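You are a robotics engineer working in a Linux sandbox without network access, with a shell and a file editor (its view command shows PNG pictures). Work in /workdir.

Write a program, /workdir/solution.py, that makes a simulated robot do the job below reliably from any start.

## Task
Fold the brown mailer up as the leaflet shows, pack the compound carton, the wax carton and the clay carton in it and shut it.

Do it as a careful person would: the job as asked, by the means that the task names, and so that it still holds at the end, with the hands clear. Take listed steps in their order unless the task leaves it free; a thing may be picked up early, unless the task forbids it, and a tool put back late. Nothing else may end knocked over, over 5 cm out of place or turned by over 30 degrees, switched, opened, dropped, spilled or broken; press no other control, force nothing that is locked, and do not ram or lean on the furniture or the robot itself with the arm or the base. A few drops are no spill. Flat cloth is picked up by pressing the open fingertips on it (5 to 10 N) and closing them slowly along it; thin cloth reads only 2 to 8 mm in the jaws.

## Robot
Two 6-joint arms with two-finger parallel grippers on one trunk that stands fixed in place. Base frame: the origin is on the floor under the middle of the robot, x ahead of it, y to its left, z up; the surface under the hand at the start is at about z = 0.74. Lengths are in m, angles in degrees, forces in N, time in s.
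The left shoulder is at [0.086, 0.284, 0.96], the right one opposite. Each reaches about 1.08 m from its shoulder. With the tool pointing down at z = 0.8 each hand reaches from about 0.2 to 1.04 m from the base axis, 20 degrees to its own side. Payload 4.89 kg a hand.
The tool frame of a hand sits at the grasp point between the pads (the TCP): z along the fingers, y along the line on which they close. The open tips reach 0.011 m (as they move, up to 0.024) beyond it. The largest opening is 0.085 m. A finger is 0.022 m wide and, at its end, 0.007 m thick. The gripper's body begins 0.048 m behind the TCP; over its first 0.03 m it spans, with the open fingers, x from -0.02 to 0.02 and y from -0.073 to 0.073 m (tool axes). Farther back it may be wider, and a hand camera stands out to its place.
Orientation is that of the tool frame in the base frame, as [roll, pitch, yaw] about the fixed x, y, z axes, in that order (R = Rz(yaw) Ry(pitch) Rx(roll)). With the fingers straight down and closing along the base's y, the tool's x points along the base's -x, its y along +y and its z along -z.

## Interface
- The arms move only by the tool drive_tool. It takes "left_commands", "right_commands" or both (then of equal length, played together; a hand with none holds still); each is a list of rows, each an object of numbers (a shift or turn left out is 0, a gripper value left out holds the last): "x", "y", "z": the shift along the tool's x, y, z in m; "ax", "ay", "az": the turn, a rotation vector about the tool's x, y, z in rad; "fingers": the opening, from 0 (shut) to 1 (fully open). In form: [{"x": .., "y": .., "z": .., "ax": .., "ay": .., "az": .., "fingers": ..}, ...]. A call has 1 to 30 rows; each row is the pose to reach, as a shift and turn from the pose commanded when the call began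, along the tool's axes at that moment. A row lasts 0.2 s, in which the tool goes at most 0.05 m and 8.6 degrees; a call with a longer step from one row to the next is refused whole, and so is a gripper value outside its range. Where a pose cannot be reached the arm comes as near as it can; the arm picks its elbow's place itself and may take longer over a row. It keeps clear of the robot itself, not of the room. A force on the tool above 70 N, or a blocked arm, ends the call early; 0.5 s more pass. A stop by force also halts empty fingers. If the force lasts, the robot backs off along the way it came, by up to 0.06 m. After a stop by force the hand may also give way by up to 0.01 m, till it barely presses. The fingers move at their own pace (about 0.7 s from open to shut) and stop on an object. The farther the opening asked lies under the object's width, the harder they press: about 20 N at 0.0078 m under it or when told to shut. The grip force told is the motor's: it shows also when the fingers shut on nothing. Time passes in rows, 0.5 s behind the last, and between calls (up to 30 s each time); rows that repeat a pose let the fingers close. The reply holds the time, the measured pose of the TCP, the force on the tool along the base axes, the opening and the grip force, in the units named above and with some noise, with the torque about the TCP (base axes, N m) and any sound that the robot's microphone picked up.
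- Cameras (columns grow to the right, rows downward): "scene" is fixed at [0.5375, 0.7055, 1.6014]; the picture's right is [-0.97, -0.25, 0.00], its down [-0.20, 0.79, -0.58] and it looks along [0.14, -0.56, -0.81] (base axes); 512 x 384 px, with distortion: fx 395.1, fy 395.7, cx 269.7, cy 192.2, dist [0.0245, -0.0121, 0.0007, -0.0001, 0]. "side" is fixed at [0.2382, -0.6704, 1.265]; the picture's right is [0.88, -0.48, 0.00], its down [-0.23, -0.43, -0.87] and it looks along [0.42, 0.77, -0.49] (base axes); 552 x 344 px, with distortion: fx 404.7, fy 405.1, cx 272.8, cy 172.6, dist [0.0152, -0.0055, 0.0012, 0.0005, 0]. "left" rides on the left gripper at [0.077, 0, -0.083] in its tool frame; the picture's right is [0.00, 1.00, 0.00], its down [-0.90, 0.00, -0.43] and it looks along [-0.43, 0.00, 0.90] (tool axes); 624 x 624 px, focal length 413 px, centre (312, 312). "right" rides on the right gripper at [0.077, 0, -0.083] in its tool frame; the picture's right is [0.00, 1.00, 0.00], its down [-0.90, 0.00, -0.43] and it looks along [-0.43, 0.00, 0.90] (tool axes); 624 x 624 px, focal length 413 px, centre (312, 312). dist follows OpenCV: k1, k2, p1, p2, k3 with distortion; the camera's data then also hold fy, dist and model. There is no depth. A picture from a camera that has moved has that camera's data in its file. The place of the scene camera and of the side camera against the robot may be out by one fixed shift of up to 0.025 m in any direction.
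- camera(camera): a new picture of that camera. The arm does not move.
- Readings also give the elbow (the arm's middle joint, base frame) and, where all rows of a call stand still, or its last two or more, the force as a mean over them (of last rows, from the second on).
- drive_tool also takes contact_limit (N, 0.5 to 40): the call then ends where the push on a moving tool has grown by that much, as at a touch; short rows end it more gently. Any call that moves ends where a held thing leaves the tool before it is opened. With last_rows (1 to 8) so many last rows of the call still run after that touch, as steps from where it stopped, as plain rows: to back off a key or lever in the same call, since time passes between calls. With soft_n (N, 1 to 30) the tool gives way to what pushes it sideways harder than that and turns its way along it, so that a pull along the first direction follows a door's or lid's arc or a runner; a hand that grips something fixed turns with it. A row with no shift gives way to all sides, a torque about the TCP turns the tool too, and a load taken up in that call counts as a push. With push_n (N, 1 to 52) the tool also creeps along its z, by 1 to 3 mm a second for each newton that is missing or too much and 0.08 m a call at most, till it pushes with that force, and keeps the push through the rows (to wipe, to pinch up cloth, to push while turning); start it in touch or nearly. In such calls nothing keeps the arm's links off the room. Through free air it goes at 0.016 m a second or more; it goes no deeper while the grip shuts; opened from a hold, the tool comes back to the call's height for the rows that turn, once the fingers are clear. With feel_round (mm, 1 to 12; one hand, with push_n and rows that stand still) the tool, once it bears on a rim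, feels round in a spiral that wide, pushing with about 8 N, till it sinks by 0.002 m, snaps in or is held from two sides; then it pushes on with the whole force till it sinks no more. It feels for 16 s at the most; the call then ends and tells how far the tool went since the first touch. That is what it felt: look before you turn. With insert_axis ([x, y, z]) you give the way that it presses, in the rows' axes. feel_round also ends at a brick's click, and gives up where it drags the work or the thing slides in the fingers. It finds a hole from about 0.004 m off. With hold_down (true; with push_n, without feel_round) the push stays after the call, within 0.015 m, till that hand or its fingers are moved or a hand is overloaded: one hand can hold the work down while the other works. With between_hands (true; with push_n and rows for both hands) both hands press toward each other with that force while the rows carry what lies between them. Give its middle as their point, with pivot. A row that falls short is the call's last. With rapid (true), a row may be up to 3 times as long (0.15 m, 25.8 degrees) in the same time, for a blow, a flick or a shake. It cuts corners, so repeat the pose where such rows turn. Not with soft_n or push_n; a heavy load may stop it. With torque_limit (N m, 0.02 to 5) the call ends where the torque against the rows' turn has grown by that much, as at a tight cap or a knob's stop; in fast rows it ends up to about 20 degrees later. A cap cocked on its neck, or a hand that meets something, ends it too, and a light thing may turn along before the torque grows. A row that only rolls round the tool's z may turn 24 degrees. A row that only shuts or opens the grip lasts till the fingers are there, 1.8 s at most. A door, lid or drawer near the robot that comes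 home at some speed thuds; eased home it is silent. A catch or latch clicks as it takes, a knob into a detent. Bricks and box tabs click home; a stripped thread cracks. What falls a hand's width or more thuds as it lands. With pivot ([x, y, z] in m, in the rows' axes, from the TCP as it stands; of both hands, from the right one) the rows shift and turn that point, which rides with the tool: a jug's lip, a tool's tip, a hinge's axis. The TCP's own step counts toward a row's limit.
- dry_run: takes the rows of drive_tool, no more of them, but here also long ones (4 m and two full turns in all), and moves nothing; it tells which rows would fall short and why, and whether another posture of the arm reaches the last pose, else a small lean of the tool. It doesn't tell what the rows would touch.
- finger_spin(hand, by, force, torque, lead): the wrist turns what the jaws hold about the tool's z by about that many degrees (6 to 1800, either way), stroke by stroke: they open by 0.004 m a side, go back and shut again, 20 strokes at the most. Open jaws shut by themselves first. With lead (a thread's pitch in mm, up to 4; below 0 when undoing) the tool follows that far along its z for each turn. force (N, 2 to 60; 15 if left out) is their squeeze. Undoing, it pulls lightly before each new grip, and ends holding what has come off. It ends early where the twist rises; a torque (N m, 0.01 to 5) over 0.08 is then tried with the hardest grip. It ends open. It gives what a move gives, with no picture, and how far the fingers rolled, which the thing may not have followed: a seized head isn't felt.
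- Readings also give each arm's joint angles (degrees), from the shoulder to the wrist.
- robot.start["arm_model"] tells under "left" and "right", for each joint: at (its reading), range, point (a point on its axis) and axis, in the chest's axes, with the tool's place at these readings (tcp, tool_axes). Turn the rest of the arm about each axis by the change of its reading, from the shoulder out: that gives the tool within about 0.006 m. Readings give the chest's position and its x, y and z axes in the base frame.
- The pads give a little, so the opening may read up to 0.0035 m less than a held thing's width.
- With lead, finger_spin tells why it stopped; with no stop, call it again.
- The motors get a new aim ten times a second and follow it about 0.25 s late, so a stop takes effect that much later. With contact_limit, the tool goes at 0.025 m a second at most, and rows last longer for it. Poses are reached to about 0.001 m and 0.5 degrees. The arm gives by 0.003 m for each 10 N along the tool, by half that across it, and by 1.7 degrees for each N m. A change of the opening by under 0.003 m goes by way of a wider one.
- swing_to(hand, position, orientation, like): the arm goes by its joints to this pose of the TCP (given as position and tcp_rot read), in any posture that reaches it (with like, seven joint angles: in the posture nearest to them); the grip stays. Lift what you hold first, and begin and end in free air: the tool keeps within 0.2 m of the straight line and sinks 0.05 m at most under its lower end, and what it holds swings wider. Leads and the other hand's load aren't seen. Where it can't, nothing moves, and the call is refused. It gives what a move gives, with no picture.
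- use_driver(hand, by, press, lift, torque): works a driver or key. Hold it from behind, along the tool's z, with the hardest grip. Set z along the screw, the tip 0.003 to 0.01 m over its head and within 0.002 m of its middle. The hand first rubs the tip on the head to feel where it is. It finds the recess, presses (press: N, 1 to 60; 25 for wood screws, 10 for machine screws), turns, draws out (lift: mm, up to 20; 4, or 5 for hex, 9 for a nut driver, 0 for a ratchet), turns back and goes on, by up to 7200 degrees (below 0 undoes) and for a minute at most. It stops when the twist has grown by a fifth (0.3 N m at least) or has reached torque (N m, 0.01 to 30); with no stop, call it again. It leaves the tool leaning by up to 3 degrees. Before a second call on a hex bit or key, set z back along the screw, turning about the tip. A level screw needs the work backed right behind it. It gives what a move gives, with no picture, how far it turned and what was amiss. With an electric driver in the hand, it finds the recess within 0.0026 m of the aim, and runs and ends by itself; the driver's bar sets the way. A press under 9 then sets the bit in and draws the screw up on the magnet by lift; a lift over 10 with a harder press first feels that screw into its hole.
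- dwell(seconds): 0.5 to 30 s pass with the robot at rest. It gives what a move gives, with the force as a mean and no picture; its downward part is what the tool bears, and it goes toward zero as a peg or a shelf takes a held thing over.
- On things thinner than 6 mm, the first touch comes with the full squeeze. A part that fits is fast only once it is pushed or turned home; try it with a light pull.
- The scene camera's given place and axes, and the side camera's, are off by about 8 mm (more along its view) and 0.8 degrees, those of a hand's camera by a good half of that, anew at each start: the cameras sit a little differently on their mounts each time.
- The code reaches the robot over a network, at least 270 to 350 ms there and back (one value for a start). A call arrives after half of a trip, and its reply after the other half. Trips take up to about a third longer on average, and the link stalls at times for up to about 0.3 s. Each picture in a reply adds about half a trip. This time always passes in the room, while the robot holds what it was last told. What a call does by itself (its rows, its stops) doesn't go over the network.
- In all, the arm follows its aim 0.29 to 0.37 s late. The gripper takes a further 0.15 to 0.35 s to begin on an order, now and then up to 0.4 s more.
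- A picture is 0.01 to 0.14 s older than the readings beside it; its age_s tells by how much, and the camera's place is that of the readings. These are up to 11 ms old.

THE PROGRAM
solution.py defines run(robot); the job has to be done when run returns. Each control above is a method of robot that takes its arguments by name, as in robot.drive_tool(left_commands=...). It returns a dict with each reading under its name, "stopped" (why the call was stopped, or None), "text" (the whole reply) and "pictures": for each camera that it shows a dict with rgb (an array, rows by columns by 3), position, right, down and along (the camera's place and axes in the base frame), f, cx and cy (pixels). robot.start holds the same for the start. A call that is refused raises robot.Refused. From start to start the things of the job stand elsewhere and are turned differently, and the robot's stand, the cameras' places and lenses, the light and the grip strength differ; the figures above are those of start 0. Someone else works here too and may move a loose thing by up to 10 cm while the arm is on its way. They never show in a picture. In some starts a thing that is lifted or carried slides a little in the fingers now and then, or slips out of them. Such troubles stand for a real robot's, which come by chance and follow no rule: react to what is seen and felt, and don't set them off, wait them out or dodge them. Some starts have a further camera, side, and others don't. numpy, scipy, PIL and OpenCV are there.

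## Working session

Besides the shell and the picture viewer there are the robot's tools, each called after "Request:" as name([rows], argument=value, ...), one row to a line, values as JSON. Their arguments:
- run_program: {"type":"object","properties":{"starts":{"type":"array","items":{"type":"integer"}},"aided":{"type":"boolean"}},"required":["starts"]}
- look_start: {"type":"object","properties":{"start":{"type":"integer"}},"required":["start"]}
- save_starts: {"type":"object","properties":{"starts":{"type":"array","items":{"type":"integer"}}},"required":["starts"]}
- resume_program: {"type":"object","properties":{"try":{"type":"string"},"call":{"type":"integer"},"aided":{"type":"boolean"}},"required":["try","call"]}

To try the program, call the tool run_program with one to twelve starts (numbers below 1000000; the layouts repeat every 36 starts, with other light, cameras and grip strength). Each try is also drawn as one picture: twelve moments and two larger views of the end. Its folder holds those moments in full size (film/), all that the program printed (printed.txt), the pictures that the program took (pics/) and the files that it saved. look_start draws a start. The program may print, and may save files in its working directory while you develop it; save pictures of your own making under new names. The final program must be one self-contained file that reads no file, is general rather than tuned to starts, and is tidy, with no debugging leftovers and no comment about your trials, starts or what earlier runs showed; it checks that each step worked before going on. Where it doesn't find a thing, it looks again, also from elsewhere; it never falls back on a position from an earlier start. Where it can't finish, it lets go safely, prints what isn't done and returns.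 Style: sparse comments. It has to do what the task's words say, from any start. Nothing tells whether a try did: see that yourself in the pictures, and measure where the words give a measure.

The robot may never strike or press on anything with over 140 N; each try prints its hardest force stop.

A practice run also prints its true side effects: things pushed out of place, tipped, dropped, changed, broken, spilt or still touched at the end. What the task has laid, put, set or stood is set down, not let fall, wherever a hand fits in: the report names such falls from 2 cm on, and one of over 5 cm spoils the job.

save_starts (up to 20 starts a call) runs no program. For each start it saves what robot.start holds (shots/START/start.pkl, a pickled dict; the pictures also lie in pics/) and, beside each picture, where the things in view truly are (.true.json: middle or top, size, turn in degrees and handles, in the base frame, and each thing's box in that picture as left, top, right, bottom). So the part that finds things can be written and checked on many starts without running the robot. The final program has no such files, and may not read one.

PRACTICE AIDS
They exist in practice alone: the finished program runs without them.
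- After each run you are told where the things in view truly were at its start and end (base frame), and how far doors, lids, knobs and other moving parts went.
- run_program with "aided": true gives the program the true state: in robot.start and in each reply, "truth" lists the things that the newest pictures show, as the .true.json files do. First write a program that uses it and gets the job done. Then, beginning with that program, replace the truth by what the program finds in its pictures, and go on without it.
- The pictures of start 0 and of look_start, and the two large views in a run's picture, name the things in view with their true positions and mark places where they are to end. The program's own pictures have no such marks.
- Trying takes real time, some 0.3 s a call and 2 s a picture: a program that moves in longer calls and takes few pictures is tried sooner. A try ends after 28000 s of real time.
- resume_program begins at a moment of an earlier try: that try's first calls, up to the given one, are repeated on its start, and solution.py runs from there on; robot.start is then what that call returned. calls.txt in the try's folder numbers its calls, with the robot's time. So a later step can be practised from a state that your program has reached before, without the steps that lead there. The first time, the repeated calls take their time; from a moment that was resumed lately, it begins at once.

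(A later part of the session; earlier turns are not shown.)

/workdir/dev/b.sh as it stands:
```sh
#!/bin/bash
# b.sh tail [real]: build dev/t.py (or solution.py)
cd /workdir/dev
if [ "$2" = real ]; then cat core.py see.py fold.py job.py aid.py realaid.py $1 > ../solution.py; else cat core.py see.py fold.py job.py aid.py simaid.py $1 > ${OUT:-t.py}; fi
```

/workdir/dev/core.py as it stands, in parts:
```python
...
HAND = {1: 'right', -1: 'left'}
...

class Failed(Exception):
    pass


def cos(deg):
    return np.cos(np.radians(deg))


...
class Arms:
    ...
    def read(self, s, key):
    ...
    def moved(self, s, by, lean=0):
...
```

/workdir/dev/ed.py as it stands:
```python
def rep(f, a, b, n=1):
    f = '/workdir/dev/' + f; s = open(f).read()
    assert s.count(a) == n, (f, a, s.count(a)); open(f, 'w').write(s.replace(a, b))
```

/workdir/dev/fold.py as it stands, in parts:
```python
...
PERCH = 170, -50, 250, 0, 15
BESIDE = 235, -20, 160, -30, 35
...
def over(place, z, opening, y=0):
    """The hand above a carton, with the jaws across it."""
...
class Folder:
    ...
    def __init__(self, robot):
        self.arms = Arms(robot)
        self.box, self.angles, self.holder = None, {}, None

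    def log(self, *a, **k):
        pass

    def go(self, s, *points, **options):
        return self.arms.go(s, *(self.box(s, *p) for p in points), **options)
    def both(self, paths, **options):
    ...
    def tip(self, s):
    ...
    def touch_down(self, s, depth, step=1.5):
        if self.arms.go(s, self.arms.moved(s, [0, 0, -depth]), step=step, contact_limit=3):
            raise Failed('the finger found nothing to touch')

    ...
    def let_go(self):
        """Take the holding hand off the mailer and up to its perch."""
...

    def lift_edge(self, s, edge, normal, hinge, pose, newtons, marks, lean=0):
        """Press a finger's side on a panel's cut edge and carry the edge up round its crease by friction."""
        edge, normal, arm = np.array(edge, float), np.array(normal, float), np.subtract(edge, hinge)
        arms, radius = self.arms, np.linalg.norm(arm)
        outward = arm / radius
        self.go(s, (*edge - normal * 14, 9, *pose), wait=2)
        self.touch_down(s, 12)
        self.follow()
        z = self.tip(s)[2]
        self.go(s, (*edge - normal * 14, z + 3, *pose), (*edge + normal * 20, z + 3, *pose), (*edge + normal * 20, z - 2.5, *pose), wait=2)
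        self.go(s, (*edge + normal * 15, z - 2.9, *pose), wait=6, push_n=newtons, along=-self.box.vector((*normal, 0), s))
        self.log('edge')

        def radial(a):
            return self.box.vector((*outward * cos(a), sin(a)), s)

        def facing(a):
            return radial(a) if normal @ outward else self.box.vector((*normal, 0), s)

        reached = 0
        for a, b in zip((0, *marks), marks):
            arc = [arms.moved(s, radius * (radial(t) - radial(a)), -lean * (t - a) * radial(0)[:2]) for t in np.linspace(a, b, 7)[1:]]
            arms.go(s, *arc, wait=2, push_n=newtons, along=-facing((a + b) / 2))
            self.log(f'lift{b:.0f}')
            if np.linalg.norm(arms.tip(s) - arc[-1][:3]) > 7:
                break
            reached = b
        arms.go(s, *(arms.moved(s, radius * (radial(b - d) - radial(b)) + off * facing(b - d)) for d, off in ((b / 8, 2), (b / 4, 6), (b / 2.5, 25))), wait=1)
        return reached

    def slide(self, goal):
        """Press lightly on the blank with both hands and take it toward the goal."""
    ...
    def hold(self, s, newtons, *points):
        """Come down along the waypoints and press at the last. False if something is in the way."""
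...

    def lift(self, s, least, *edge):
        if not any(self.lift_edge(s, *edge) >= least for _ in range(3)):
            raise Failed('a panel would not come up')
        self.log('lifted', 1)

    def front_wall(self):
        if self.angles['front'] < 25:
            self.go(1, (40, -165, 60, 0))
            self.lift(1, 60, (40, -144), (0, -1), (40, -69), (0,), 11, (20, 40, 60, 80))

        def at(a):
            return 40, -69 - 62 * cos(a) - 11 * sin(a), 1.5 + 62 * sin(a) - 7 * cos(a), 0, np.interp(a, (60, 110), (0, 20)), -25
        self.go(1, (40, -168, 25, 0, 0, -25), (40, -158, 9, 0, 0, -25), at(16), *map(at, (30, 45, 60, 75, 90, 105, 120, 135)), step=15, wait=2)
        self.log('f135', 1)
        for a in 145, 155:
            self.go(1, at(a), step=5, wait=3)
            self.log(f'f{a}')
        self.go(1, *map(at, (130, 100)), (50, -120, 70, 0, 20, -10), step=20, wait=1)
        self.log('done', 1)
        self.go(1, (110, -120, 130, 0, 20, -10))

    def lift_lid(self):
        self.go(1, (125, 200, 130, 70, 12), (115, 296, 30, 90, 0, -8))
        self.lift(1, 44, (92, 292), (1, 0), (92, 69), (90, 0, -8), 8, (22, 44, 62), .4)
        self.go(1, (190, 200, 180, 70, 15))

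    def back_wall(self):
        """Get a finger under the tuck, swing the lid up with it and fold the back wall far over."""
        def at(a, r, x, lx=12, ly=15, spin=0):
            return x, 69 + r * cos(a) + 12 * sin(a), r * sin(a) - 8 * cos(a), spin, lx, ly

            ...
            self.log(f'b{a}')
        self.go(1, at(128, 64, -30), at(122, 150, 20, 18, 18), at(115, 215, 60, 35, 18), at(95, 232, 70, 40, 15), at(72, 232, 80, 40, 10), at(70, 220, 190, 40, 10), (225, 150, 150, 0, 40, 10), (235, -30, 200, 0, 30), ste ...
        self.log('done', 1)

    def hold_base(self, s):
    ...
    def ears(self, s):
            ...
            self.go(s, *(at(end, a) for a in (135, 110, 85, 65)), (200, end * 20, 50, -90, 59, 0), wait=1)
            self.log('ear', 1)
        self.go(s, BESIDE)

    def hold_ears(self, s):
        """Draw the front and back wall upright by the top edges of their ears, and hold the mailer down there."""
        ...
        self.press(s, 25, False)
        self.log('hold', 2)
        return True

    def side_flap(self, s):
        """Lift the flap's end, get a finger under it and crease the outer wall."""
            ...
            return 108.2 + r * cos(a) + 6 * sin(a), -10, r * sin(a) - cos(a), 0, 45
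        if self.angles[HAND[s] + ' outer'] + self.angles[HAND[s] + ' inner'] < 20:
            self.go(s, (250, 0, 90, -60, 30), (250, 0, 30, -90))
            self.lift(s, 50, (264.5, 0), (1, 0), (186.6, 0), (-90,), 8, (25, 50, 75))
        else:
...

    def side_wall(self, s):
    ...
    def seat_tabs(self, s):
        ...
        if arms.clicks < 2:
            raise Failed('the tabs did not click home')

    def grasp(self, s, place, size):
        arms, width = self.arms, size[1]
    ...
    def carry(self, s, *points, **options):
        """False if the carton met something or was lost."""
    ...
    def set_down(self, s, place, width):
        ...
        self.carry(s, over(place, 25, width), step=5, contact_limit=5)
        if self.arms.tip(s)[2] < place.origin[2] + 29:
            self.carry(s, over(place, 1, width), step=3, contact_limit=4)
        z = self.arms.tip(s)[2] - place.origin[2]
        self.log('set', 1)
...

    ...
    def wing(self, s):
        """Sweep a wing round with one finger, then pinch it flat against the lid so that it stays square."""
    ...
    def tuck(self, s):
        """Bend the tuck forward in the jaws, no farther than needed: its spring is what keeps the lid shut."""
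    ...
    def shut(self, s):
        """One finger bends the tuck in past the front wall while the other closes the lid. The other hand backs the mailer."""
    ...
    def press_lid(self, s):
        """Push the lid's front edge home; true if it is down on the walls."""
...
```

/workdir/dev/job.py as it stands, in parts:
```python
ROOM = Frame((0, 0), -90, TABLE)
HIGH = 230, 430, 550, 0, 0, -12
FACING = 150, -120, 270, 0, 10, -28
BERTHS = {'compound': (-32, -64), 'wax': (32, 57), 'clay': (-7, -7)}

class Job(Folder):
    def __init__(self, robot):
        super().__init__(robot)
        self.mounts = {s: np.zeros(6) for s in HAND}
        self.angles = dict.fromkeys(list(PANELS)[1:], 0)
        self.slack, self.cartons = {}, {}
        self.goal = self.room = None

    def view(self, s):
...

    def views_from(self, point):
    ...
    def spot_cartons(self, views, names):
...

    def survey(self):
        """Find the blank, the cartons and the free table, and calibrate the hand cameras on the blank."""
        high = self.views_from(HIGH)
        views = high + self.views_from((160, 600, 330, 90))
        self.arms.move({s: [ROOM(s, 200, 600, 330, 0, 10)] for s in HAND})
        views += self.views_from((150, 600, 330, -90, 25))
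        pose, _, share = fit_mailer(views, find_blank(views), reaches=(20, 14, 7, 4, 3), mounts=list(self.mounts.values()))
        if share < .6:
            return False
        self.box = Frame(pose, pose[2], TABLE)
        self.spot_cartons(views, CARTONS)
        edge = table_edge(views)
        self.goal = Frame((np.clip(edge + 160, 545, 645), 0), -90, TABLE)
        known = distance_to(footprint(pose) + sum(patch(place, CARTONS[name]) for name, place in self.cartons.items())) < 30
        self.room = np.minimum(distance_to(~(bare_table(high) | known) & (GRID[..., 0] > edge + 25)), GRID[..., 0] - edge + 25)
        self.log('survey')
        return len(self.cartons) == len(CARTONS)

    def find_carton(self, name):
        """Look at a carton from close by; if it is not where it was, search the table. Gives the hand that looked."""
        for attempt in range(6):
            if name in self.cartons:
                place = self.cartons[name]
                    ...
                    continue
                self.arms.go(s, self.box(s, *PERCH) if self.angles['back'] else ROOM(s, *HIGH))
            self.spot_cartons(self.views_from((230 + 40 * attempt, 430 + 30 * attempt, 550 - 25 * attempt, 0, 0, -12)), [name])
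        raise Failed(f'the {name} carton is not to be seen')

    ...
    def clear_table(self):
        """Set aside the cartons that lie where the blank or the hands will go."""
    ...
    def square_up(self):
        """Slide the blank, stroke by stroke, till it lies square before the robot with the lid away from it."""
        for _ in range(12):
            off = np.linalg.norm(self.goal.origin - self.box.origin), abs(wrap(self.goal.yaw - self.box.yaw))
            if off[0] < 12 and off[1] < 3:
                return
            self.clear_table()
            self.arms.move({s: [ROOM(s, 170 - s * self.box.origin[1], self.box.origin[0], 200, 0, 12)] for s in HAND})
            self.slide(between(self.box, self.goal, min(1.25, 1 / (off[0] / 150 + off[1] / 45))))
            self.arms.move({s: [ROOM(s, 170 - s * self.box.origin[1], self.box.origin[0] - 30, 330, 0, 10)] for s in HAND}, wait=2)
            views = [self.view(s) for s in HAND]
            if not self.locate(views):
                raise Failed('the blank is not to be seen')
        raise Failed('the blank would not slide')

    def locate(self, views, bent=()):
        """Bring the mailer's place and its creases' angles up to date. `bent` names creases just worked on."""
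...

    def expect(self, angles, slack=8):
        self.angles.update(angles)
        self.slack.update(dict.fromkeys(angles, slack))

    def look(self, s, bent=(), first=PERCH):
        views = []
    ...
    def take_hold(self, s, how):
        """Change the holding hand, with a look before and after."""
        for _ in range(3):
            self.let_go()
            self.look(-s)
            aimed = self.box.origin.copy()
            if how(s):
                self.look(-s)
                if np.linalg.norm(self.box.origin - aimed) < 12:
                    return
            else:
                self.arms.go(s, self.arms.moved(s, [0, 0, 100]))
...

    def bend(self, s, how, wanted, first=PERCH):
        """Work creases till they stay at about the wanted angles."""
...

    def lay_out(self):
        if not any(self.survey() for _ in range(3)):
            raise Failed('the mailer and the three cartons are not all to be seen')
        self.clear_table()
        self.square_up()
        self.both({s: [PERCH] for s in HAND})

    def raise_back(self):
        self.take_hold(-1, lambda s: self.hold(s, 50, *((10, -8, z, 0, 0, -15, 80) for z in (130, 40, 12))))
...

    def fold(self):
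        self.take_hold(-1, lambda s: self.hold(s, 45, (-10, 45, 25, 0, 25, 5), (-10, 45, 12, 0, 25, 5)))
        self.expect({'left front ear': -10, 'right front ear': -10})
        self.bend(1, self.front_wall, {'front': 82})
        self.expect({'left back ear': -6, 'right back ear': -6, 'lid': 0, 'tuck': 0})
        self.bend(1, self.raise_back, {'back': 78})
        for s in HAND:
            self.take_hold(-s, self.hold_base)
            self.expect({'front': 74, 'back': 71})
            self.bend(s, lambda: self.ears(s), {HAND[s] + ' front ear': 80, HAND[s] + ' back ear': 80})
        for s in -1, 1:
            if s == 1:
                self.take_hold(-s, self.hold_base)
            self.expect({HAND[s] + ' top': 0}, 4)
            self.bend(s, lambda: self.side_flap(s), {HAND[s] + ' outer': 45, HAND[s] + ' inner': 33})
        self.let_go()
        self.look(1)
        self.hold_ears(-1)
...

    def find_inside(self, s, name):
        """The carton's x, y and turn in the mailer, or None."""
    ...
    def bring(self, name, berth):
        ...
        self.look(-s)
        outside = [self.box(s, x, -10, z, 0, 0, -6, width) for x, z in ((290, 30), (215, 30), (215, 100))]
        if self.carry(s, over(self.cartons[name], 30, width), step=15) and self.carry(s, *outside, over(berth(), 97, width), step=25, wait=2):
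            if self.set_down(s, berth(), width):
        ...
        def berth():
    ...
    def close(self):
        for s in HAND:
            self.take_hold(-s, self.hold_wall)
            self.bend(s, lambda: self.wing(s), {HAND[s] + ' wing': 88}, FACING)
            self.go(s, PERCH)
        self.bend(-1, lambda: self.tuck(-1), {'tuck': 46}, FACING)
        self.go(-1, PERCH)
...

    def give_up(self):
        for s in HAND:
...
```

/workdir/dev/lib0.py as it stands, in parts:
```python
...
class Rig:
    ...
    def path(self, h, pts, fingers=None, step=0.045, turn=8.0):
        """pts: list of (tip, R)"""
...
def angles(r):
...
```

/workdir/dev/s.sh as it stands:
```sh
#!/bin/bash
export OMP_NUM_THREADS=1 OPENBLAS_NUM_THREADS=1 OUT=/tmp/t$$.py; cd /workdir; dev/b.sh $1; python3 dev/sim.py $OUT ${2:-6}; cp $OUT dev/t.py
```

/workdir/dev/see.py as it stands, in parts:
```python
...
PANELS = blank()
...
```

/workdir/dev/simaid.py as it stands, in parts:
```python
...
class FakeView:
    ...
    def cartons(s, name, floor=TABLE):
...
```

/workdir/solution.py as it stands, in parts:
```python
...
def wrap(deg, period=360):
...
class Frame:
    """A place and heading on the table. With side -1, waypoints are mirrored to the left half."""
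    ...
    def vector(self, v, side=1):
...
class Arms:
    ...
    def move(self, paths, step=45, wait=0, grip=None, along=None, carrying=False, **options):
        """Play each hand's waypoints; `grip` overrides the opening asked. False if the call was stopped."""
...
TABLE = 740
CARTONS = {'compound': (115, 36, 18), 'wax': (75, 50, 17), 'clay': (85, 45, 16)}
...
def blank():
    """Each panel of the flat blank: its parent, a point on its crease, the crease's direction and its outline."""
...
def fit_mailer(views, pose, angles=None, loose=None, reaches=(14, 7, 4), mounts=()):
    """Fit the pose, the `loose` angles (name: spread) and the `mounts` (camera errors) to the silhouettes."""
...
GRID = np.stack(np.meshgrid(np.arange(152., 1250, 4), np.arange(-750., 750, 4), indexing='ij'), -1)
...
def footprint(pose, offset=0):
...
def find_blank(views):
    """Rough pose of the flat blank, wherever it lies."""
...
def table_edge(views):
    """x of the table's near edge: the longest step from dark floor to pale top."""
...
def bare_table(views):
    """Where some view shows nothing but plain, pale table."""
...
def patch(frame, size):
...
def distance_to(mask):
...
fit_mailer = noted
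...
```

```bash
cd /workdir/dev; mkdir -p old/c7; cp core.py see.py fold.py job.py old/c7/; cat > /tmp/e.py <<'E'
import sys; sys.path.insert(0,'/workdir/dev')
from ed import rep
rep('core.py', """class Failed(Exception):
    pass
""", """class Failed(Exception):
    pass


class Missed(Failed):
    \"\"\"A failure that is worth another try.\"\"\"
""")
rep('fold.py', """        self.box, self.angles, self.holder = None, {}, None
""", """        self.box = self.holder = None
        self.angles, self.slack = dict.fromkeys(list(PANELS)[1:], 0), {}

    def expect(self, angles, slack=8):
        self.angles.update(angles)
        self.slack.update(dict.fromkeys(angles, slack))
""")
rep('fold.py', "raise Failed('the finger found nothing to touch')", "raise Missed('the finger found nothing to touch')")
rep('fold.py', """    def lift(self, s, least, *edge):
        if not any(self.lift_edge(s, *edge) >= least for _ in range(3)):
            raise Failed('a panel would not come up')
        self.log('lifted', 1)

    def front_wall(self):
""", """    def hold_far(self, s):
        return self.hold(s, 45, (-10, 45, 25, 0, 25, 5), (-10, 45, 12, 0, 25, 5))

    def hold_wide(self, s):
        return self.hold(s, 50, *((10, -8, z, 0, 0, -15, 85) for z in (130, 40, 12)))

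    def front_wall(self):
""")
rep('fold.py', "def lift_edge(self, s, edge, normal, hinge, pose, newtons, marks, lean=0):", "def lift(self, s, edge, normal, hinge, pose, newtons, marks, lean=0):")
rep('fold.py', """        return reached

""", """        if reached < marks[-2]:
            raise Missed('a panel would not come up')
        self.log('lifted', 1)

""")
rep('fold.py', "self.lift(1, 60, (40, -144)", "self.lift(1, (40, -144)")
rep('fold.py', "self.lift(1, 44, (92, 292)", "self.lift(1, (92, 292)")
rep('fold.py', "self.lift(s, 50, (264.5, 0)", "self.lift(s, (264.5, 0)")
rep('fold.py', """        self.go(1, (110, -120, 130, 0, 20, -10))
""", """        self.go(1, (110, -120, 130, 0, 20, -10))
        self.expect({'left front ear': -10, 'right front ear': -10})
""")
rep('fold.py', """        self.go(1, (125, 200, 130, 70, 12), (115, 296, 30, 90, 0, -8))
""", """        self.expect({'lid': 0, 'tuck': 0})
        self.go(1, (125, 200, 130, 70, 12), (115, 296, 30, 90, 0, -8))
""")
rep('fold.py', """(235, -30, 200, 0, 30), step=35)
""", """(235, -30, 200, 0, 30), step=35)
        self.expect({'left back ear': -6, 'right back ear': -6})
""")
rep('fold.py', """            self.log('ear', 1)
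        self.go(s, BESIDE)
""", """            self.log('ear', 1)
        self.go(s, BESIDE)
        self.expect({'front': 74, 'back': 71})
""")
rep('fold.py', """        self.log('hold', 2)
        return True
""", """        self.log('hold', 2)
        self.expect({'front': 92, 'back': 92, **{name: 90 for name in PANELS if name.endswith('ear')}}, 4)
""")
rep('fold.py', """        if self.angles[HAND[s] + ' outer'] + self""", """        self.expect({HAND[s] + ' top': 0}, 4)
        if self.angles[HAND[s] + ' outer'] + self""")
rep('fold.py', """            raise Failed('the tabs did not click home')
""", """            raise Failed('the tabs did not click home')
        self.expect({HAND[s] + ' outer': 90, HAND[s] + ' top': 92, HAND[s] + ' inner': 87, 'front': 91, 'back': 91}, 1.5)
""")
rep('job.py', """        self.angles = dict.fromkeys(list(PANELS)[1:], 0)
        self.slack, self.cartons = {}, {}
        self.goal = self.room = None
""", """        self.cartons = {}
        self.goal = self.room = self.stance = None
""")
rep('job.py', """    def expect(self, angles, slack=8):
        self.angles.update(angles)
        self.slack.update(dict.fromkeys(angles, slack))

""", "")
rep('job.py', """                if np.linalg.norm(self.box.origin - aimed) < 12:
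""", """                if np.linalg.norm(self.box.origin - aimed) < 12:
                    self.stance = s, how
""")
s=open('job.py').read()
a=s.index("    def bend(self"); b=s.index("    def lay_out")
s=s[:a]+'''    def bend(self, s, hold, how, wanted, first=PERCH):
        """While the other hand holds the mailer, work creases till they stay at about the wanted angles."""
        for attempt in range(5):
            if attempt or self.stance != (-s, hold):
                self.take_hold(-s, hold)
            try:
                how()
                self.expect(wanted)
            except Missed:
                self.arms.go(s, self.arms.moved(s, [0, 0, 100]))
                self.expect({name: self.angles[name] for name in wanted})
            self.look(s, list(wanted), first)
            if all(self.angles[name] > .65 * angle for name, angle in wanted.items()):
                return
        raise Failed(' and '.join(wanted) + ' would not stay bent')

'''+s[b:]
a=s.index("    def raise_back(self"); b=s.index("    def find_inside")
s=s[:a]+'''    def fold(self):
        self.bend(1, self.hold_far, self.front_wall, {'front': 82})
        self.bend(1, self.hold_wide, self.lift_lid, {'back': 14})
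        self.bend(1, self.hold_wide, self.back_wall, {'back': 78})
        for s in 1, -1:
            self.bend(s, self.hold_base, lambda: self.ears(s), {HAND[s] + ' front ear': 80, HAND[s] + ' back ear': 80})
        for s in -1, 1:
            self.bend(s, self.hold_base, lambda: self.side_flap(s), {HAND[s] + ' outer': 45, HAND[s] + ' inner': 33})
        self.let_go()
        self.look(1)
        self.hold_ears(-1)
        for s in 1, -1:
            self.look(s)
            self.side_wall(s)
        self.let_go()

'''+s[b:]
open('job.py','w').write(s)
rep('job.py', """            self.take_hold(-s, self.hold_wall)
            self.bend(s, lambda: self.wing(s),""", """            self.bend(s, self.hold_wall, lambda: self.wing(s),""")
rep('job.py', "self.bend(-1, lambda: self.tuck(-1)", "self.bend(-1, self.hold_wall, lambda: self.tuck(-1)")
E
python3 /tmp/e.py; (MU_CARD=0.4 EDGE=0.5 ./s.sh nil.py 29 > /tmp/s29.txt 2>&1; grep -E '!!|EXC|Not done|lifted|hold|pressed' /tmp/s29.txt | cut -c1-160 | tail -30)
```

```text
   34 pressed  l(-113 -28 3.6) f(-0.3 -2.7 16.7) r(112 79 3.6) f(2.0 -2.1 16.3) |  | off [0. 0.] 0  T l:compoundcarton=10 r:rightbackear=15 l:leftouterwall=17
   50 pressed  l(-122 -1 3.7) f(-0.8 -2.4 16.8) r(122 52 3.7) f(2.0 -2.7 16.4) |  | off [0. 0.] 0  T l:leftouterwall=17 r:rightouterwall=17
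   65 pressed  l(-125 20 3.6) f(-1.8 -2.5 17.0) r(125 31 3.6) f(2.1 -3.2 16.6) |  | off [0. 0.] 0  T l:leftouterwall=13 r:rightouterwall=14
   80 hold     l(10 45 4.9) f(0.3 0.8 45.0) |  | off [-0. -0.] 0  T l:leftouterwall=10 r:rightouterwall=11
   96 lifted   r(40 -141 72.6) f(0.0 0.0 0.0) | F36 | off [0. 2.] 0  T r:frontwall=3
  120 hold     l(-10 -8 4.5) f(1.3 1.7 50.0) g87.3 | F83 | off [-0. -0.] 0  T 
  136 lifted   r(116 247 135.5) f(0.0 0.0 0.0) | F82 B18 Lid-1 | off [-2.  1.] 2  T r:tuckflap=3 r*:tuckflap=1
  159 hold     l(-225 0 4.0) f(1.3 1.4 44.8) g75.1 r(79 275 109.0) f(0.0 0.0 -0.0) | F81 lT-1 lI1 | off [-0. -0.] 0  T l:leftinnerwall=11 r*:tuckflap=0
  190 hold     l(-45 -5 5.2) f(0.8 0.8 40.0) | F80 lT0 lI0 | off [-0. -0.] 0  T l:leftinnerwall=11
  228 hold     r(45 -5 5.2) f(-0.8 0.9 40.0) | F71 B67 Lid0 | off [ 0. -0.] 0  T 
  266 lifted   l(-265 -0 69.4) f(0.0 0.0 0.0) | lT-1 lI27 | off [ 1. -0.] 0  T l:leftinnerwall=2
  293 hold     l(-45 -5 5.2) f(0.9 0.9 40.0) | F73 lbe85 lO43 lT0 lI32 | off [-0. -0.] 0  T 
  309 lifted   r(264 -0 69.4) f(0.0 0.0 0.0) | rT-1 rI27 | off [-2.  0.] 0  T r:rightinnerwall=2
  340 hold     l(-101 1 70.9) f(-0.1 0.9 25.0) g64.5 | lfe108 lbe106 | off [0. 2.] 0  T l:leftfrontear=14 l*:lid=0 l*:leftlidwing=0 l:leftbackear=13
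      !! 359.2 right hand body geom 1 touches right wall top 3.4N
      !! 381.5 left hand body geom 1 touches left wall top 2.4N
  487 hold     l(-107 -31 77.6) f(-0.2 2.8 39.9) g56.2 |  | off [ 0. -1.] 0  T l:leftwalltop=10
  518 hold     r(107 -31 77.4) f(0.4 -2.3 40.1) g56.3 |  | off [-0.  1.] 0  T l:leftwalltop=10 r:rightwalltop=13
  591 pressed  l(0 -52 72.8) f(-1.7 -1.8 9.0) |  | off [0. 0.] 0  T l:lid=4
```

```bash
cd /workdir; ls runs/028_start71/film | tr '\n' ' '; for k in 47 62 71; do grep -E "SPOT|park|grasp|set  " runs/028_start$k/log.txt | cut -c1-130 | sed -E 's/ +/ /g' | tail -n +2 | cut -c1-75 | tr '\n' ';'; echo; echo; done; python3 - <<'E'
import cv2,glob,numpy as np
rows=[]
for k in (47,62,71):
    F=sorted(glob.glob(f'/workdir/runs/028_start{k}/film/*'))
    F=[f for f in F if f.endswith(('png','jpg'))]
    I=[cv2.resize(cv2.imread(f),(320,240),interpolation=cv2.INTER_AREA) for f in F[1:11]]
    rows+=[np.hstack(I[:5]),np.hstack(I[5:10])]
cv2.imwrite('/workdir/dev/m2.png',np.vstack(rows))
E
```

```text
00_0s.png 01_40s.png 02_79s.png 03_120s.png 04_176s.png 05_252s.png 06_358s.png 07_501s.png 08_623s.png 09_735s.png 10_866s.png 11_922s.png  27 SPOT [6] compound [ 519.8 414.6 -256.5] err [ 1.8 0.6 -0.5]; 34 grasp l(-112 501 5.0) f(-0.4 -0.1 -0.1) g35.9 | | off [ 0. -0.] 1; 34 park compound [520. 418.] spare 10 l(-112 501 5.0) f(-0.4 -0.1 -0.1) g3; 42 set l(-112 507 4.9) f(0.3 -0.4 1.1) g35.9 | | off [ 0. -0.] 1; 51 SPOT [7] wax [ 463.3 -308.6 -225.2] err [-0.7 0.4 -0.2]; 58 grasp r(-187 -217 5.1) f(0.2 -0.1 0.4) g49.6 | | off [ 0. -0.] 1; 58 park wax [ 464. -422.] spare 10 r(-187 -217 5.1) f(0.2 -0.1 0.4) g49.6 ; 66 set r(-189 -334 5.2) f(-0.5 0.0 -0.3) g49.6 | | off [ 0. -0.] 1; 74 SPOT [8] clay [ 700.5 -341.8 17.4] err [-0.5 0.2 0.4]; 81 grasp r(48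 -259 4.0) f(-0.1 -0.4 1.5) g45.0 | | off [ 0. -0.] 1; 81 park clay [ 756. -342.] spare 10 r(48 -259 4.0) f(-0.1 -0.4 1.5) g45.0 ; 88 set l(-114 419 300.3) f(0.4 -0.0 -1.1) r(104 -260 4.3) f(0.0 0.6 0.5) g; 693 SPOT [42] compound [ 519.2 419.8 -180.3] err [ 1.2 1.8 -0.3]; 700 grasp l(-422 -6 2.6) f(-0.0 0.2 -0.0) g35.9 | | off [ 2. -1.] 0; 716 set l(-32 3 5.6) f(0.0 0.1 -0.1) g35.9 r(171 -51 250.2) f(-1.1 0.9 0.8; 737 SPOT [45] wax [ 464.9 -423.8 -0.2] err [-0.1 0.2 -0.2]; 744 grasp r(417 -102 4.0) f(-0.0 -0.1 -0.0) g50.2 | | off [ 2. -0.] 0; 760 set r(32 4 6.7) f(0.0 0.4 0.8) g50.2 | | off [ 2. -1.] 0; 781 SPOT [48] clay [ 755.7 -342.7 0.2] err [-0.3 0.3 0.2]; 787 grasp r(351 192 4.0) f(-0.1 -0.2 1.3) | | off [ 2. -1.] 0; 792 SPOT [49] clay [ 811.9 -420.2 -16.2] err [-1.1 0.8 0.8]; 794 SPOT [50] clay [ 811.9 -420.3 -16.6] err [-1.1 0.7 0.4]; 801 grasp r(432 245 4.0) f(-0.2 0.1 0.1) g44.8 | | off [ 2. -1.] 0; 818 set r(-7 4 7.1) f(-0.4 1.1 -0.4) g44.8 | | off [ 2. -1.] 0;

 26 SPOT [6] wax [ 520.6 -279.1 34. ] err [ 0.6 -0.1 1. ]; 33 grasp r(119 -431 5.1) f(0.2 0.1 0.1) g50.0 | | off [ 0. -1.] -0; 33 park wax [ 520. -422.] spare 10 r(119 -431 5.1) f(0.2 0.1 0.1) g50.0 | ; 40 set l(-290 20 299.9) f(0.9 0.2 0.6) r(214 -537 5.3) f(1.0 -0.1 1.0) g50; 50 SPOT [7] clay [ 517.6 -53.9 -232.5] err [0.6 0.1 0.5]; 57 grasp r(-33 -266 5.3) f(0.0 -0.0 -0.0) g45.3 | | off [ 0. -1.] -0; 57 park clay [ 784. -254.] spare 10 r(-33 -266 5.3) f(0.0 -0.0 -0.0) g45.3; 66 set l(-289 21 300.1) f(1.0 0.5 0.2) r(298 -236 4.9) f(1.0 0.4 1.0) g45.; 642 SPOT [37] compound [612.8 508.9 28.9] err [1.8 0.9 0.9]; 650 grasp l(-497 61 3.7) f(0.5 0.1 0.1) g35.9 | | off [ 2. -1.] -0; 666 set l(-32 3 6.6) f(-0.3 0.4 -0.5) g35.9 | | off [ 2. -1.] -1; 687 SPOT [40] wax [ 520. -421.7 0.5] err [0. 0.3 0.5]; 694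 grasp r(425 -89 4.9) f(-0.1 -0.3 0.6) | | off [ 2. -1.] -1; 699 SPOT [41] wax [ 600.2 -471.3 0.6] err [ 0.2 -0.3 0.6]; 702 SPOT [42] wax [ 600.3 -471.6 0.3] err [ 0.3 -0.6 0.3]; 709 grasp r(481 -12 4.9) f(0.2 -0.2 -0.0) g50.2 | | off [ 2. -1.] -1; 725 set r(32 3 7.7) f(-0.2 -0.6 0.4) g50.2 | | off [-0. -3.] -0; 747 SPOT [45] clay [ 783.8 -254.2 -179.9] err [ 0.8 -0.2 0.1]; 754 grasp r(273 183 5.1) f(-0.1 -0.0 -0.1) g44.9 | | off [-0. -3.] -0; 770 set r(-6 4 8.5) f(0.3 -0.2 0.2) g44.9 | | off [-1. -3.] -0;

 25 SPOT [6] compound [553.8 309.6 45.8] err [-0.2 0.6 -0.2]; 32 grasp l(-376 118 4.3) f(-0.1 -0.0 0.2) g35.8 | | off [-1. 0.] -1; 32 park compound [552. 418.] spare 10 l(-376 118 4.3) f(-0.1 -0.0 0.2) g35; 40 set l(-480 149 4.1) f(0.2 -0.3 1.1) g35.8 | | off [-1. 0.] -1; 50 SPOT [7] wax [ 467.7 -364. -257.6] err [-0.3 -1. 0.4]; 58 grasp r(236 -180 3.5) f(0.1 -0.0 0.5) g50.1 | | off [-1. 0.] -1; 58 park wax [ 460. -502.] spare 11 r(236 -180 3.5) f(0.1 -0.0 0.5) g50.1 |; 66 set r(362 -231 3.5) f(-0.8 0.5 1.1) g50.1 | | off [-1. 0.] -1; 606 SPOT [33] compound [ 549.7 417.6 -180.1] err [-0.3 -0.4 -0.1]; 613 grasp l(-423 16 4.7) f(0.2 -0.1 -0.1) | | off [-1. -2.] -1; 618 SPOT [34] compound None; 620 SPOT [35] compound None; 623 SPOT [36] compound [ 463.1 458.1 -179.9] err [ 0.1 -0.9 0.1]; 626 SPOT [37] compound [ 463.5 458.4 -180.1] err [ 0.5 -0.6 -0.1]; 633 grasp l(-462 -69 2.8) f(0.1 -0.2 0.0) g35.8 | | off [-1. -2.] -1; 649 set l(-33 2 6.1) f(-0.3 -0.2 -0.8) g35.8 | | off [-1. -2.] -1; 672 SPOT [40] wax [ 456.6 -502.7 0.2] err [ 0.6 -1.7 0.2]; 680 grasp r(497 -105 4.3) f(0.2 0.0 0.2) g50.1 | | off [-1. -2.] -1; 696 set r(33 3 7.2) f(-0.1 1.0 1.2) g50.1 | | off [-1. -2.] -1; 719 SPOT [43] clay [ 578.2 -422.8 42.1] err [ 0.2 -0.8 0.1]; 726 grasp r(419 19 4.5) f(0.1 -0.2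 0.1) g44.5 | | off [-1. -2.] -1; 742 set r(-8 3 16.3) f(1.1 -0.0 -1.1) g44.5 | | off [-1. -2.] -0;
```

View /workdir/dev/m2.png

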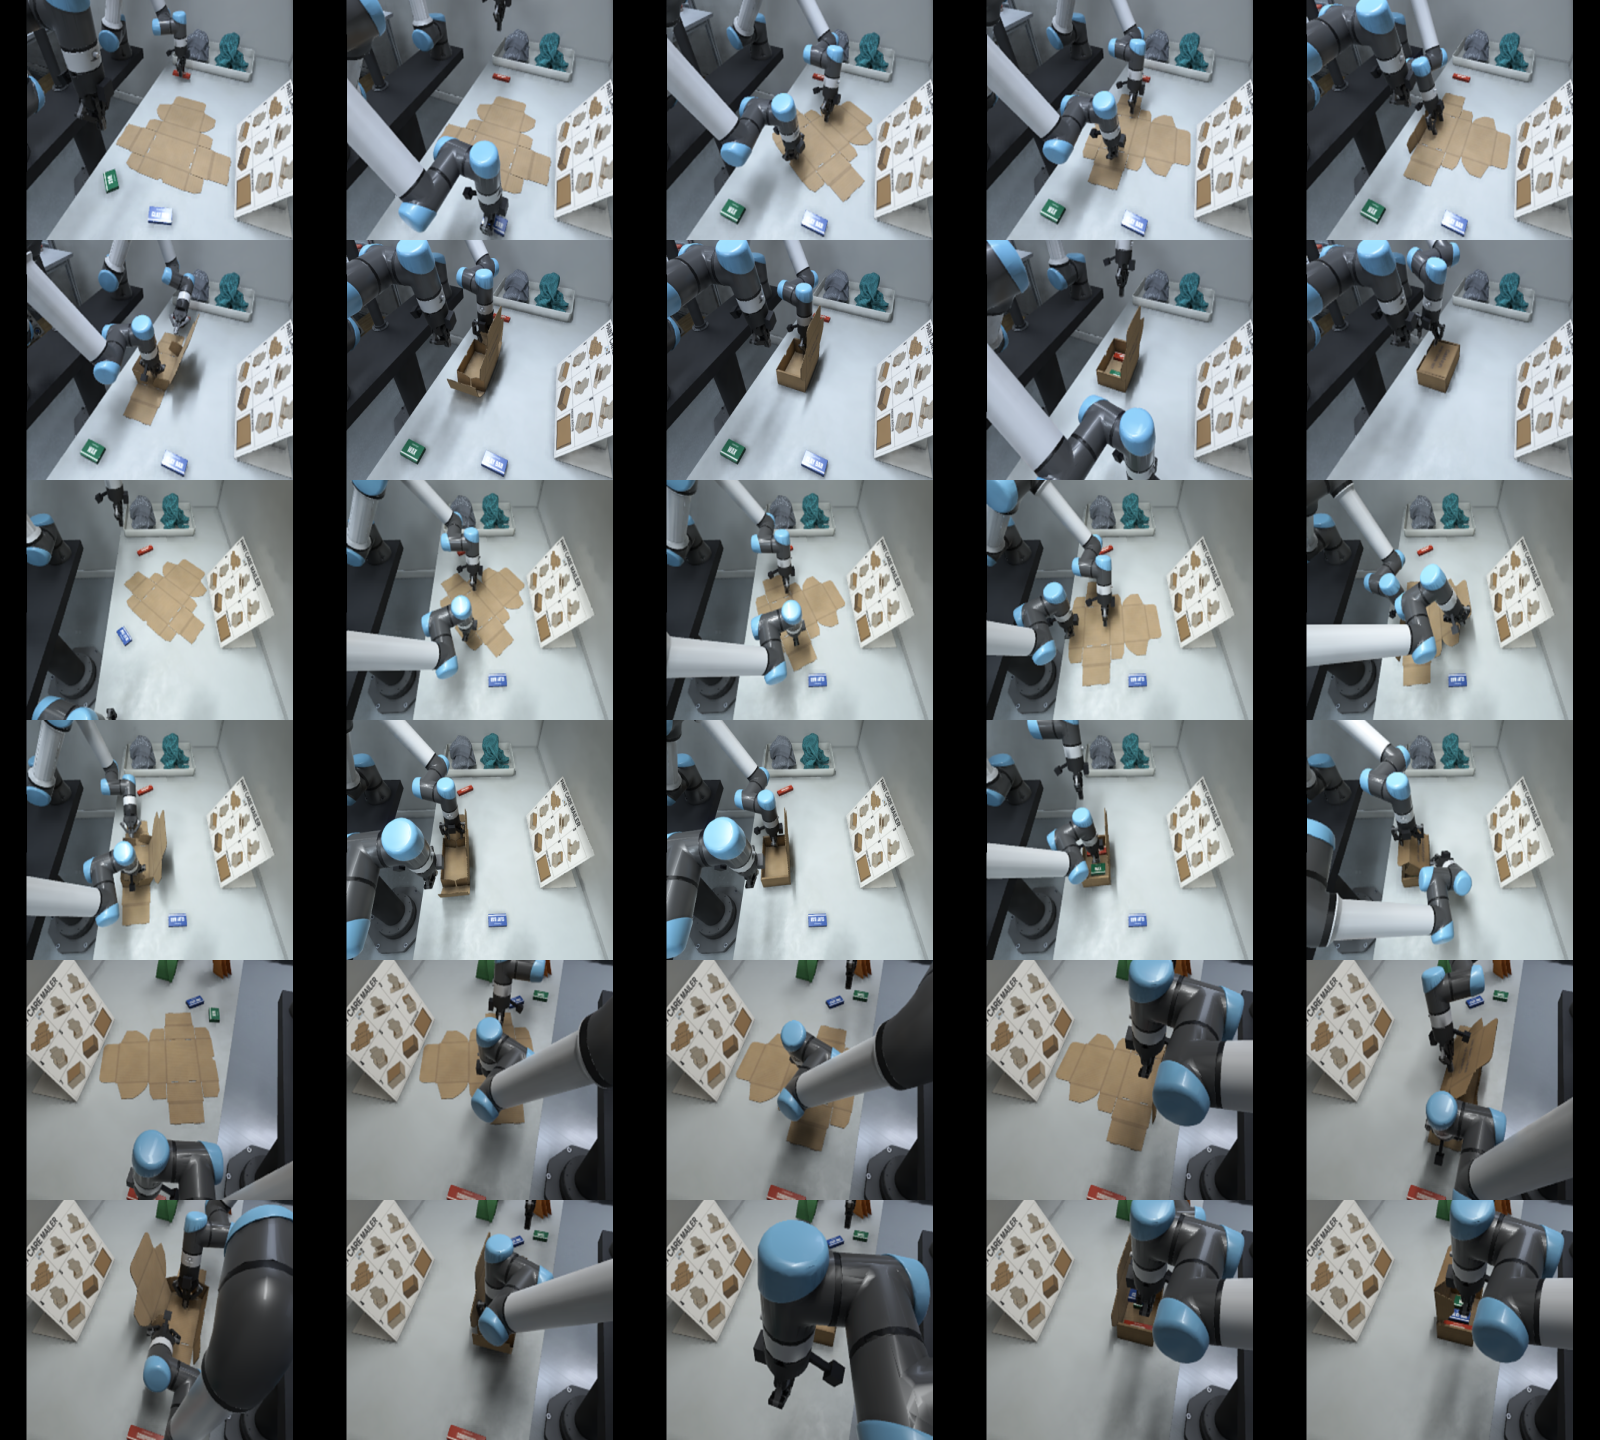

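```bash
cd /workdir/dev; cat > /tmp/e.py <<'E'
import sys; sys.path.insert(0,'/workdir/dev')
from ed import rep
rep('job.py', "HIGH = 230, 430, 550, 0, 0, -12\n", "")
rep('job.py', """

class Job(Folder):
""", """

def lookout(attempt):
    return 230 + 40 * attempt, 430 + 30 * attempt, 550 - 25 * attempt, 0, 0, -12


class Job(Folder):
    \"\"\"The order of the work, and the looks that guide and check it.\"\"\"

""")
s=open('job.py').read()
a=s.index("    def survey(self"); b=s.index("    def find_carton")
s=s[:a]+'''    def survey(self):
        """Find the blank, the cartons and the free table, and calibrate the hand cameras on the blank."""
        for attempt in range(4):
            self.mounts = {s: np.zeros(6) for s in HAND}
            out = 25 * attempt
            high = self.views_from(lookout(attempt))
            views = high + self.views_from((160 + out, 600, 330 + out, 90))
            self.arms.move({s: [ROOM(s, 200 + out, 600, 330 + out, 0, 10)] for s in HAND})
            views += self.views_from((150 + out, 600, 330 + out, -90, 25))
            pose, _, share = fit_mailer(views, find_blank(views), reaches=(20, 14, 7, 4, 3), mounts=list(self.mounts.values()))
            self.spot_cartons(views, CARTONS)
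            if share > .6 and len(self.cartons) == len(CARTONS):
                break
        else:
            raise Failed('the mailer and the three cartons are not all to be seen')
        edge = table_edge(views)
        self.box, self.goal = Frame(pose, pose[2], TABLE), Frame((np.clip(edge + 160, 545, 645), 0), -90, TABLE)
        known = distance_to(footprint(pose) + sum(patch(place, CARTONS[name]) for name, place in self.cartons.items())) < 30
        self.room = np.minimum(distance_to(~(bare_table(high) | known) & (GRID[..., 0] > edge + 25)), GRID[..., 0] - edge + 25)
        self.log('survey')

'''+s[b:]
a=s.index("    def lay_out(self"); b=s.index("    def fold(self")
s=s[:a]+'''    def lay_out(self):
        self.survey()
        self.square_up()
        self.both({s: [PERCH] for s in HAND})

'''+s[b:]
a=s.index("        self.look(1)\n        self.shut(-1)"); b=s.index("    def give_up")
s=s[:a]+'''        self.look(1)
        for _ in range(3):
            self.shut(-1)
            self.expect({'lid': 90, 'tuck': 90}, 3)
            self.look(1, ['lid', 'tuck'])
            if self.angles['lid'] > 75 and any(self.press_lid(-1) for _ in range(2)):
                self.look(1, ['lid'])
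                if self.angles['lid'] > 80:
                    return
        raise Failed('the lid does not stay shut')

'''+s[b:]
open('job.py','w').write(s)
rep('job.py', "ROOM(s, *HIGH))", "ROOM(s, *lookout(0)))")
rep('job.py', "self.views_from((230 + 40 * attempt, 430 + 30 * attempt, 550 - 25 * attempt, 0, 0, -12))", "self.views_from(lookout(attempt))")
rep('job.py', """            off = np.linalg.norm(self.goal.origin - self.box.origin), abs(wrap(self.goal.yaw - self.box.yaw))
            if off[0] < 12 and off[1] < 3:
                return
            self.clear_table()
""", """            self.clear_table()
            off = np.linalg.norm(self.goal.origin - self.box.origin), abs(wrap(self.goal.yaw - self.box.yaw))
            if off[0] < 12 and off[1] < 3:
                return
""")
rep('job.py', """            views = [self.view(s) for s in HAND]
            if not self.locate(views):
                raise Failed('the blank is not to be seen')
""", """            if not self.locate([self.view(s) for s in HAND]):
                self.survey()
""")
rep('job.py', "(215, 100))]", "(215, 108))]")
s=open('job.py').read().replace("over(berth(), 97, width)", "over(berth(), 103, width)"); open('job.py','w').write(s)
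rep('fold.py', """        if self.arms.tip(s)[2] < place.origin[2] + 29:
            self.carry(s, over(place, 1, width), step=3, contact_limit=4)
""", """        for _ in range(3):
            if 8 < self.arms.tip(s)[2] - place.origin[2] < 32:
                self.carry(s, over(place, 1, width), step=3, contact_limit=4)
""")
s=open('simaid.py').read().replace("self.views_from(HIGH)","self.views_from(lookout(0))"); open('simaid.py','w').write(s)
E
python3 /tmp/e.py
cat > final.py <<'E'
import re
src = ''.join(open(f'/workdir/dev/{f}.py').read() + ('\n' if f != 'job' else '') for f in ('core', 'see', 'fold', 'job'))
src = src.replace("    def log(self, *a, **k):\n        pass\n\n", '')
src = re.sub(r'(?m)^ *self\.log\(.*\)\n', '', src)
src = re.sub(r'\n{4,}', '\n\n\n', src)
compile(src, 'solution.py', 'exec')
open('/workdir/solution.py', 'w').write(src)
print(len(src.splitlines()), 'lines; longest', max(map(len, src.splitlines())))
E
cat > reshut.py <<'E'
def bad_shut(self, s, f=Job.shut, n=[0]):
    import os
    if not n[0]: self.box.origin += self.box.vector((0, float(os.environ.get('DY', 0)), float(os.environ.get('DZ', 0))))
    n[0] += 1; f(self, s); self.box.origin[2] = 740
Job.shut = bad_shut
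E
(DZ=25 MU_CARD=0.4 EDGE=0.5 ./s.sh reshut.py 29 > /tmp/s29.txt 2>&1 &  DY=-22 MU_CARD=0.4 EDGE=0.42 ./s.sh reshut.py 25 > /tmp/s25.txt 2>&1; wait); for f in /tmp/s29.txt /tmp/s25.txt; do sed -n '/ tuck  /,$p' $f | cut -c1-170; echo; done
```

```text
  547 tuck     | B91 Lid0 Tk48 lT84 | off [-2. -2.] 1  T l:tuckflap=13 r:rightwalltop=11
  568 l40      l(-0 -13 165.0) f(-0.7 0.2 2.0) g70.5 r(200 -20 140.0) f(0.0 0.0 0.0) | Lid27 Tk69 lT85 | off [0. 0.] 0  T r:rightwalltop=11 l:tuckflap=2
  572 fence    l(-0 -13 165.0) f(-0.5 0.3 1.9) g70.5 r(-0 82 55.1) f(0.0 0.0 0.0) | Tk70 | off [0. 0.] 0  T l:tuckflap=1
  574 l55      l(0 -24 134.1) f(-0.9 -2.6 5.2) g48.7 r(-0 82 55.1) f(0.0 0.0 0.0) | Lid36 Tk100 | off [0. 0.] 0  T l:tuckflap=4 l:lid=4
  576 l70      l(0 -39 101.1) f(0.3 -2.1 1.9) g49.8 r(-0 82 55.2) f(0.1 0.3 0.2) | Lid55 Tk98 | off [0. 6.] 0  T l:lid=3 l:tuckflap=4 r*:lid=0
  578 l73      l(0 -58 116.2) f(-0.1 -0.1 2.0) g70.5 r(-0 82 55.1) f(0.0 0.0 0.0) | Lid59 Tk55 | off [0. 6.] 0  T l:tuckflap=1 r*:lid=1 l:lid=1
  581 l91      l(0 -63 80.9) f(0.0 -0.8 2.2) g70.3 r(-0 82 55.1) f(0.0 0.0 0.0) | Lid77 Tk54 rW94 | off [0. 6.] 0  T l:lid=1
  586 shut     l(-0 -63 140.3) f(0.1 0.3 0.8) g70.4 | Lid51 Tk53 rW93 | off [0. 6.] 0  T l:lid=1
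  597 l40      l(-0 -13 164.7) f(-0.2 -0.9 1.1) g70.6 r(200 -20 140.0) f(0.0 0.0 0.0) | Lid47 | off [0. 0.] 0  T l:lid=1 l:tuckflap=1
  600 fence    l(-0 -13 164.7) f(-0.2 -0.8 1.0) g70.6 r(-0 82 55.0) f(0.0 0.0 0.0) |  | off [0. 0.] 0  T l:tuckflap=1
  602 l55      l(-0 -27 133.7) f(-0.6 -9.5 4.6) g48.9 r(-0 85 55.0) f(0.0 9.1 0.2) | B86 Lid66 Tk100 | off [0. 1.] 0  T l:tuckflap=5 r*:lid=4 r*:backwall=6
  605 l70      l(-0 -40 101.0) f(-0.0 -6.4 1.7) g50.8 r(-0 85 55.1) f(0.1 7.7 0.4) | Lid83 Tk92 rT85 | off [0. 1.] 0  T l:tuckflap=5 r*:backwall=9 r*:lid=4
  607 l73      l(-0 -58 115.5) f(0.0 0.0 0.0) g70.3 r(-0 82 55.0) f(0.0 0.9 0.1) | Lid82 | off [-0. -2.] 0  T l:tuckflap=3 r*:backwall=6
  610 l91      l(0 -63 82.4) f(-1.3 -1.8 7.0) g70.5 r(-0 82 55.0) f(-0.2 0.9 0.1) | B87 Lid96 Tk83 lI90 rI90 lW94 rW95 | off [-0. -2.] 0  T r*:backwall=1 l:lid=4
  614 shut     l(-0 -63 140.1) f(-0.2 -0.1 -0.3) g70.3 |  | off [-0. -2.] 0  T l:lid=4
  620 pressed  l(0 -52 72.4) f(-1.8 -1.3 9.0) | B86 | off [0. 0.] 0  T l:lid=4
robot 624s, real 76s, calls 334, fmax 53

  568 tuck     | B91 Lid0 Tk47 | off [-4. -5.] 3 tilt1  T l:tuckflap=19 r:rightwalltop=13
  589 l40      l(0 -14 166.0) f(0.2 -2.9 4.8) g70.3 r(200 -20 140.0) f(0.0 0.0 0.0) | B85 Lid67 Tk46 lT85 | off [ 0. 26.] 0 tilt15  T r:rightwalltop=13 l:tuckflap=4 l:lid
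  592 fence    l(-1 -14 166.7) f(-3.3 -4.3 6.9) g72.7 r(1 84 54.4) f(2.9 7.1 -2.3) | Lid81 Tk70 rfe92 rbe92 rO90 rT85 rW94 | off [-16. -61.] 40 tilt63  T l:lid=22 r:right
  595 l55      l(2 -24 148.2) f(-4.8 -11.2 47.8) g56.8 r(1 84 56.0) f(2.6 3.6 2.5) | F91 Lid83 Tk74 rfe90 rbe91 | off [-24. -61.] 36 tilt60  T l:tuckflap=27 r*:rightouter
  596 l70      l(7 -28 150.2) f(1.6 0.4 6.9) g51.0 r(1 84 55.9) f(0.5 1.5 -0.4) | Lid84 Tk72 rbe90 | off [-23. -62.] 36 tilt59 STOP force over 70 N  T l:frontwall=41 l:tu
  596 l73      l(9 -38 150.9) f(1.5 0.4 15.2) g63.1 r(1 83 56.1) f(0.1 0.4 -0.2) | Tk74 rW93 | off [-22. -64.] 37 tilt58 STOP force over 70 N  T l:tuckflap=74 r*:rightout
  597 l91      l(9 -44 153.9) f(2.1 1.1 15.3) g72.9 r(1 83 56.1) f(0.1 -0.1 0.3) | Lid83 | off [-21. -66.] 38 tilt58 STOP force over 70 N  T l:tuckflap=71 r*:rightouterwa
  602 shut     l(7 -45 209.1) f(0.0 -0.6 1.7) g70.8 | Lid28 Tk46 rO89 | off [ -1. -91.] 38 tilt12  T l:tuckflap=15
  613 l40      r(200 -20 140.0) f(0.0 0.0 0.0) | Lid55 Tk40 | off [ 0. -1.] -1  T l:tuckflap=2
  617 fence    r(-0 82 55.3) f(0.0 0.6 0.5) | B87 Lid53 | off [ 0. -1.] -1  T l:tuckflap=0 r*:lid=1
  619 l55      l(0 -24 132.3) f(-0.0 -0.2 0.7) g46.6 r(-0 82 55.2) f(0.0 0.0 -0.0) | B90 Lid71 Tk41 | off [ 0. -1.] -1  T r*:lid=1 l:tuckflap=3 r*:backwall=1 l:lid=1
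  622 l70      l(0 -38 100.7) f(0.0 0.9 1.4) g49.1 r(-0 82 55.2) f(0.0 0.0 -0.0) | B91 Lid87 lW94 rW94 | off [ 0. -1.] -1  T l:lid=1
  624 l73      l(-0 -58 115.4) f(-0.0 0.1 0.5) g70.4 r(-0 82 55.2) f(0.0 0.0 -0.0) | Lid67 lW93 rW93 | off [ -0. -19.] 0  T l:lid=1 l:tuckflap=1
  626 l91      l(0 -64 87.0) f(-5.7 -3.4 20.9) g71.3 r(-0 82 55.2) f(0.0 0.0 -0.0) | Lid88 Tk38 rI90 lW94 rW94 | off [ -0. -19.] 0  T l:tuckflap=0 l:lid=12
  631 shut     l(-0 -63 140.1) f(-0.4 -0.0 0.3) g70.3 | Lid56 rI89 lW93 rW93 | off [  1. -18.] 0  T l:lid=12 l:tuckflap=0
  642 l40      r(200 -20 139.9) f(0.0 0.0 0.0) | Lid49 Tk39 | off [0. 0.] 0  T l:tuckflap=0
  645 fence    r(0 82 54.9) f(0.0 0.0 0.0) |  | off [0. 0.] 0  T 
  648 l55      l(0 -24 132.5) f(0.0 -0.2 0.7) g46.6 r(0 82 54.9) f(0.0 0.0 0.0) | Lid69 | off [0. 0.] 0  T l:tuckflap=2 l:lid=1
  650 l70      l(0 -38 100.6) f(0.0 0.8 1.3) g49.1 r(0 82 54.9) f(0.0 0.0 0.0) | Lid87 lI90 rI90 lW94 rW94 | off [0. 0.] 0  T l:lid=1
  652 l73      l(-0 -58 115.6) f(-0.2 0.3 1.0) g70.5 r(0 82 54.9) f(0.0 0.0 0.0) | Lid68 lI89 rI89 lW93 rW93 | off [  1. -11.] 0  T l:lid=1 l:tuckflap=2
  655 l91      l(0 -64 86.9) f(-6.0 -2.7 21.5) g71.5 r(0 82 54.9) f(0.0 0.0 0.0) | Lid88 Tk36 rI90 lW94 rW94 | off [  1. -11.] 0  T l:lid=13
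  660 shut     l(-0 -63 139.9) f(-0.0 0.3 0.3) g70.4 | Lid57 Tk38 rI89 lW93 rW93 | off [  2. -10.] 0  T l:lid=13
Not done: shutting (the lid does not stay shut).
robot 664s, real 86s, calls 358, fmax 71
```

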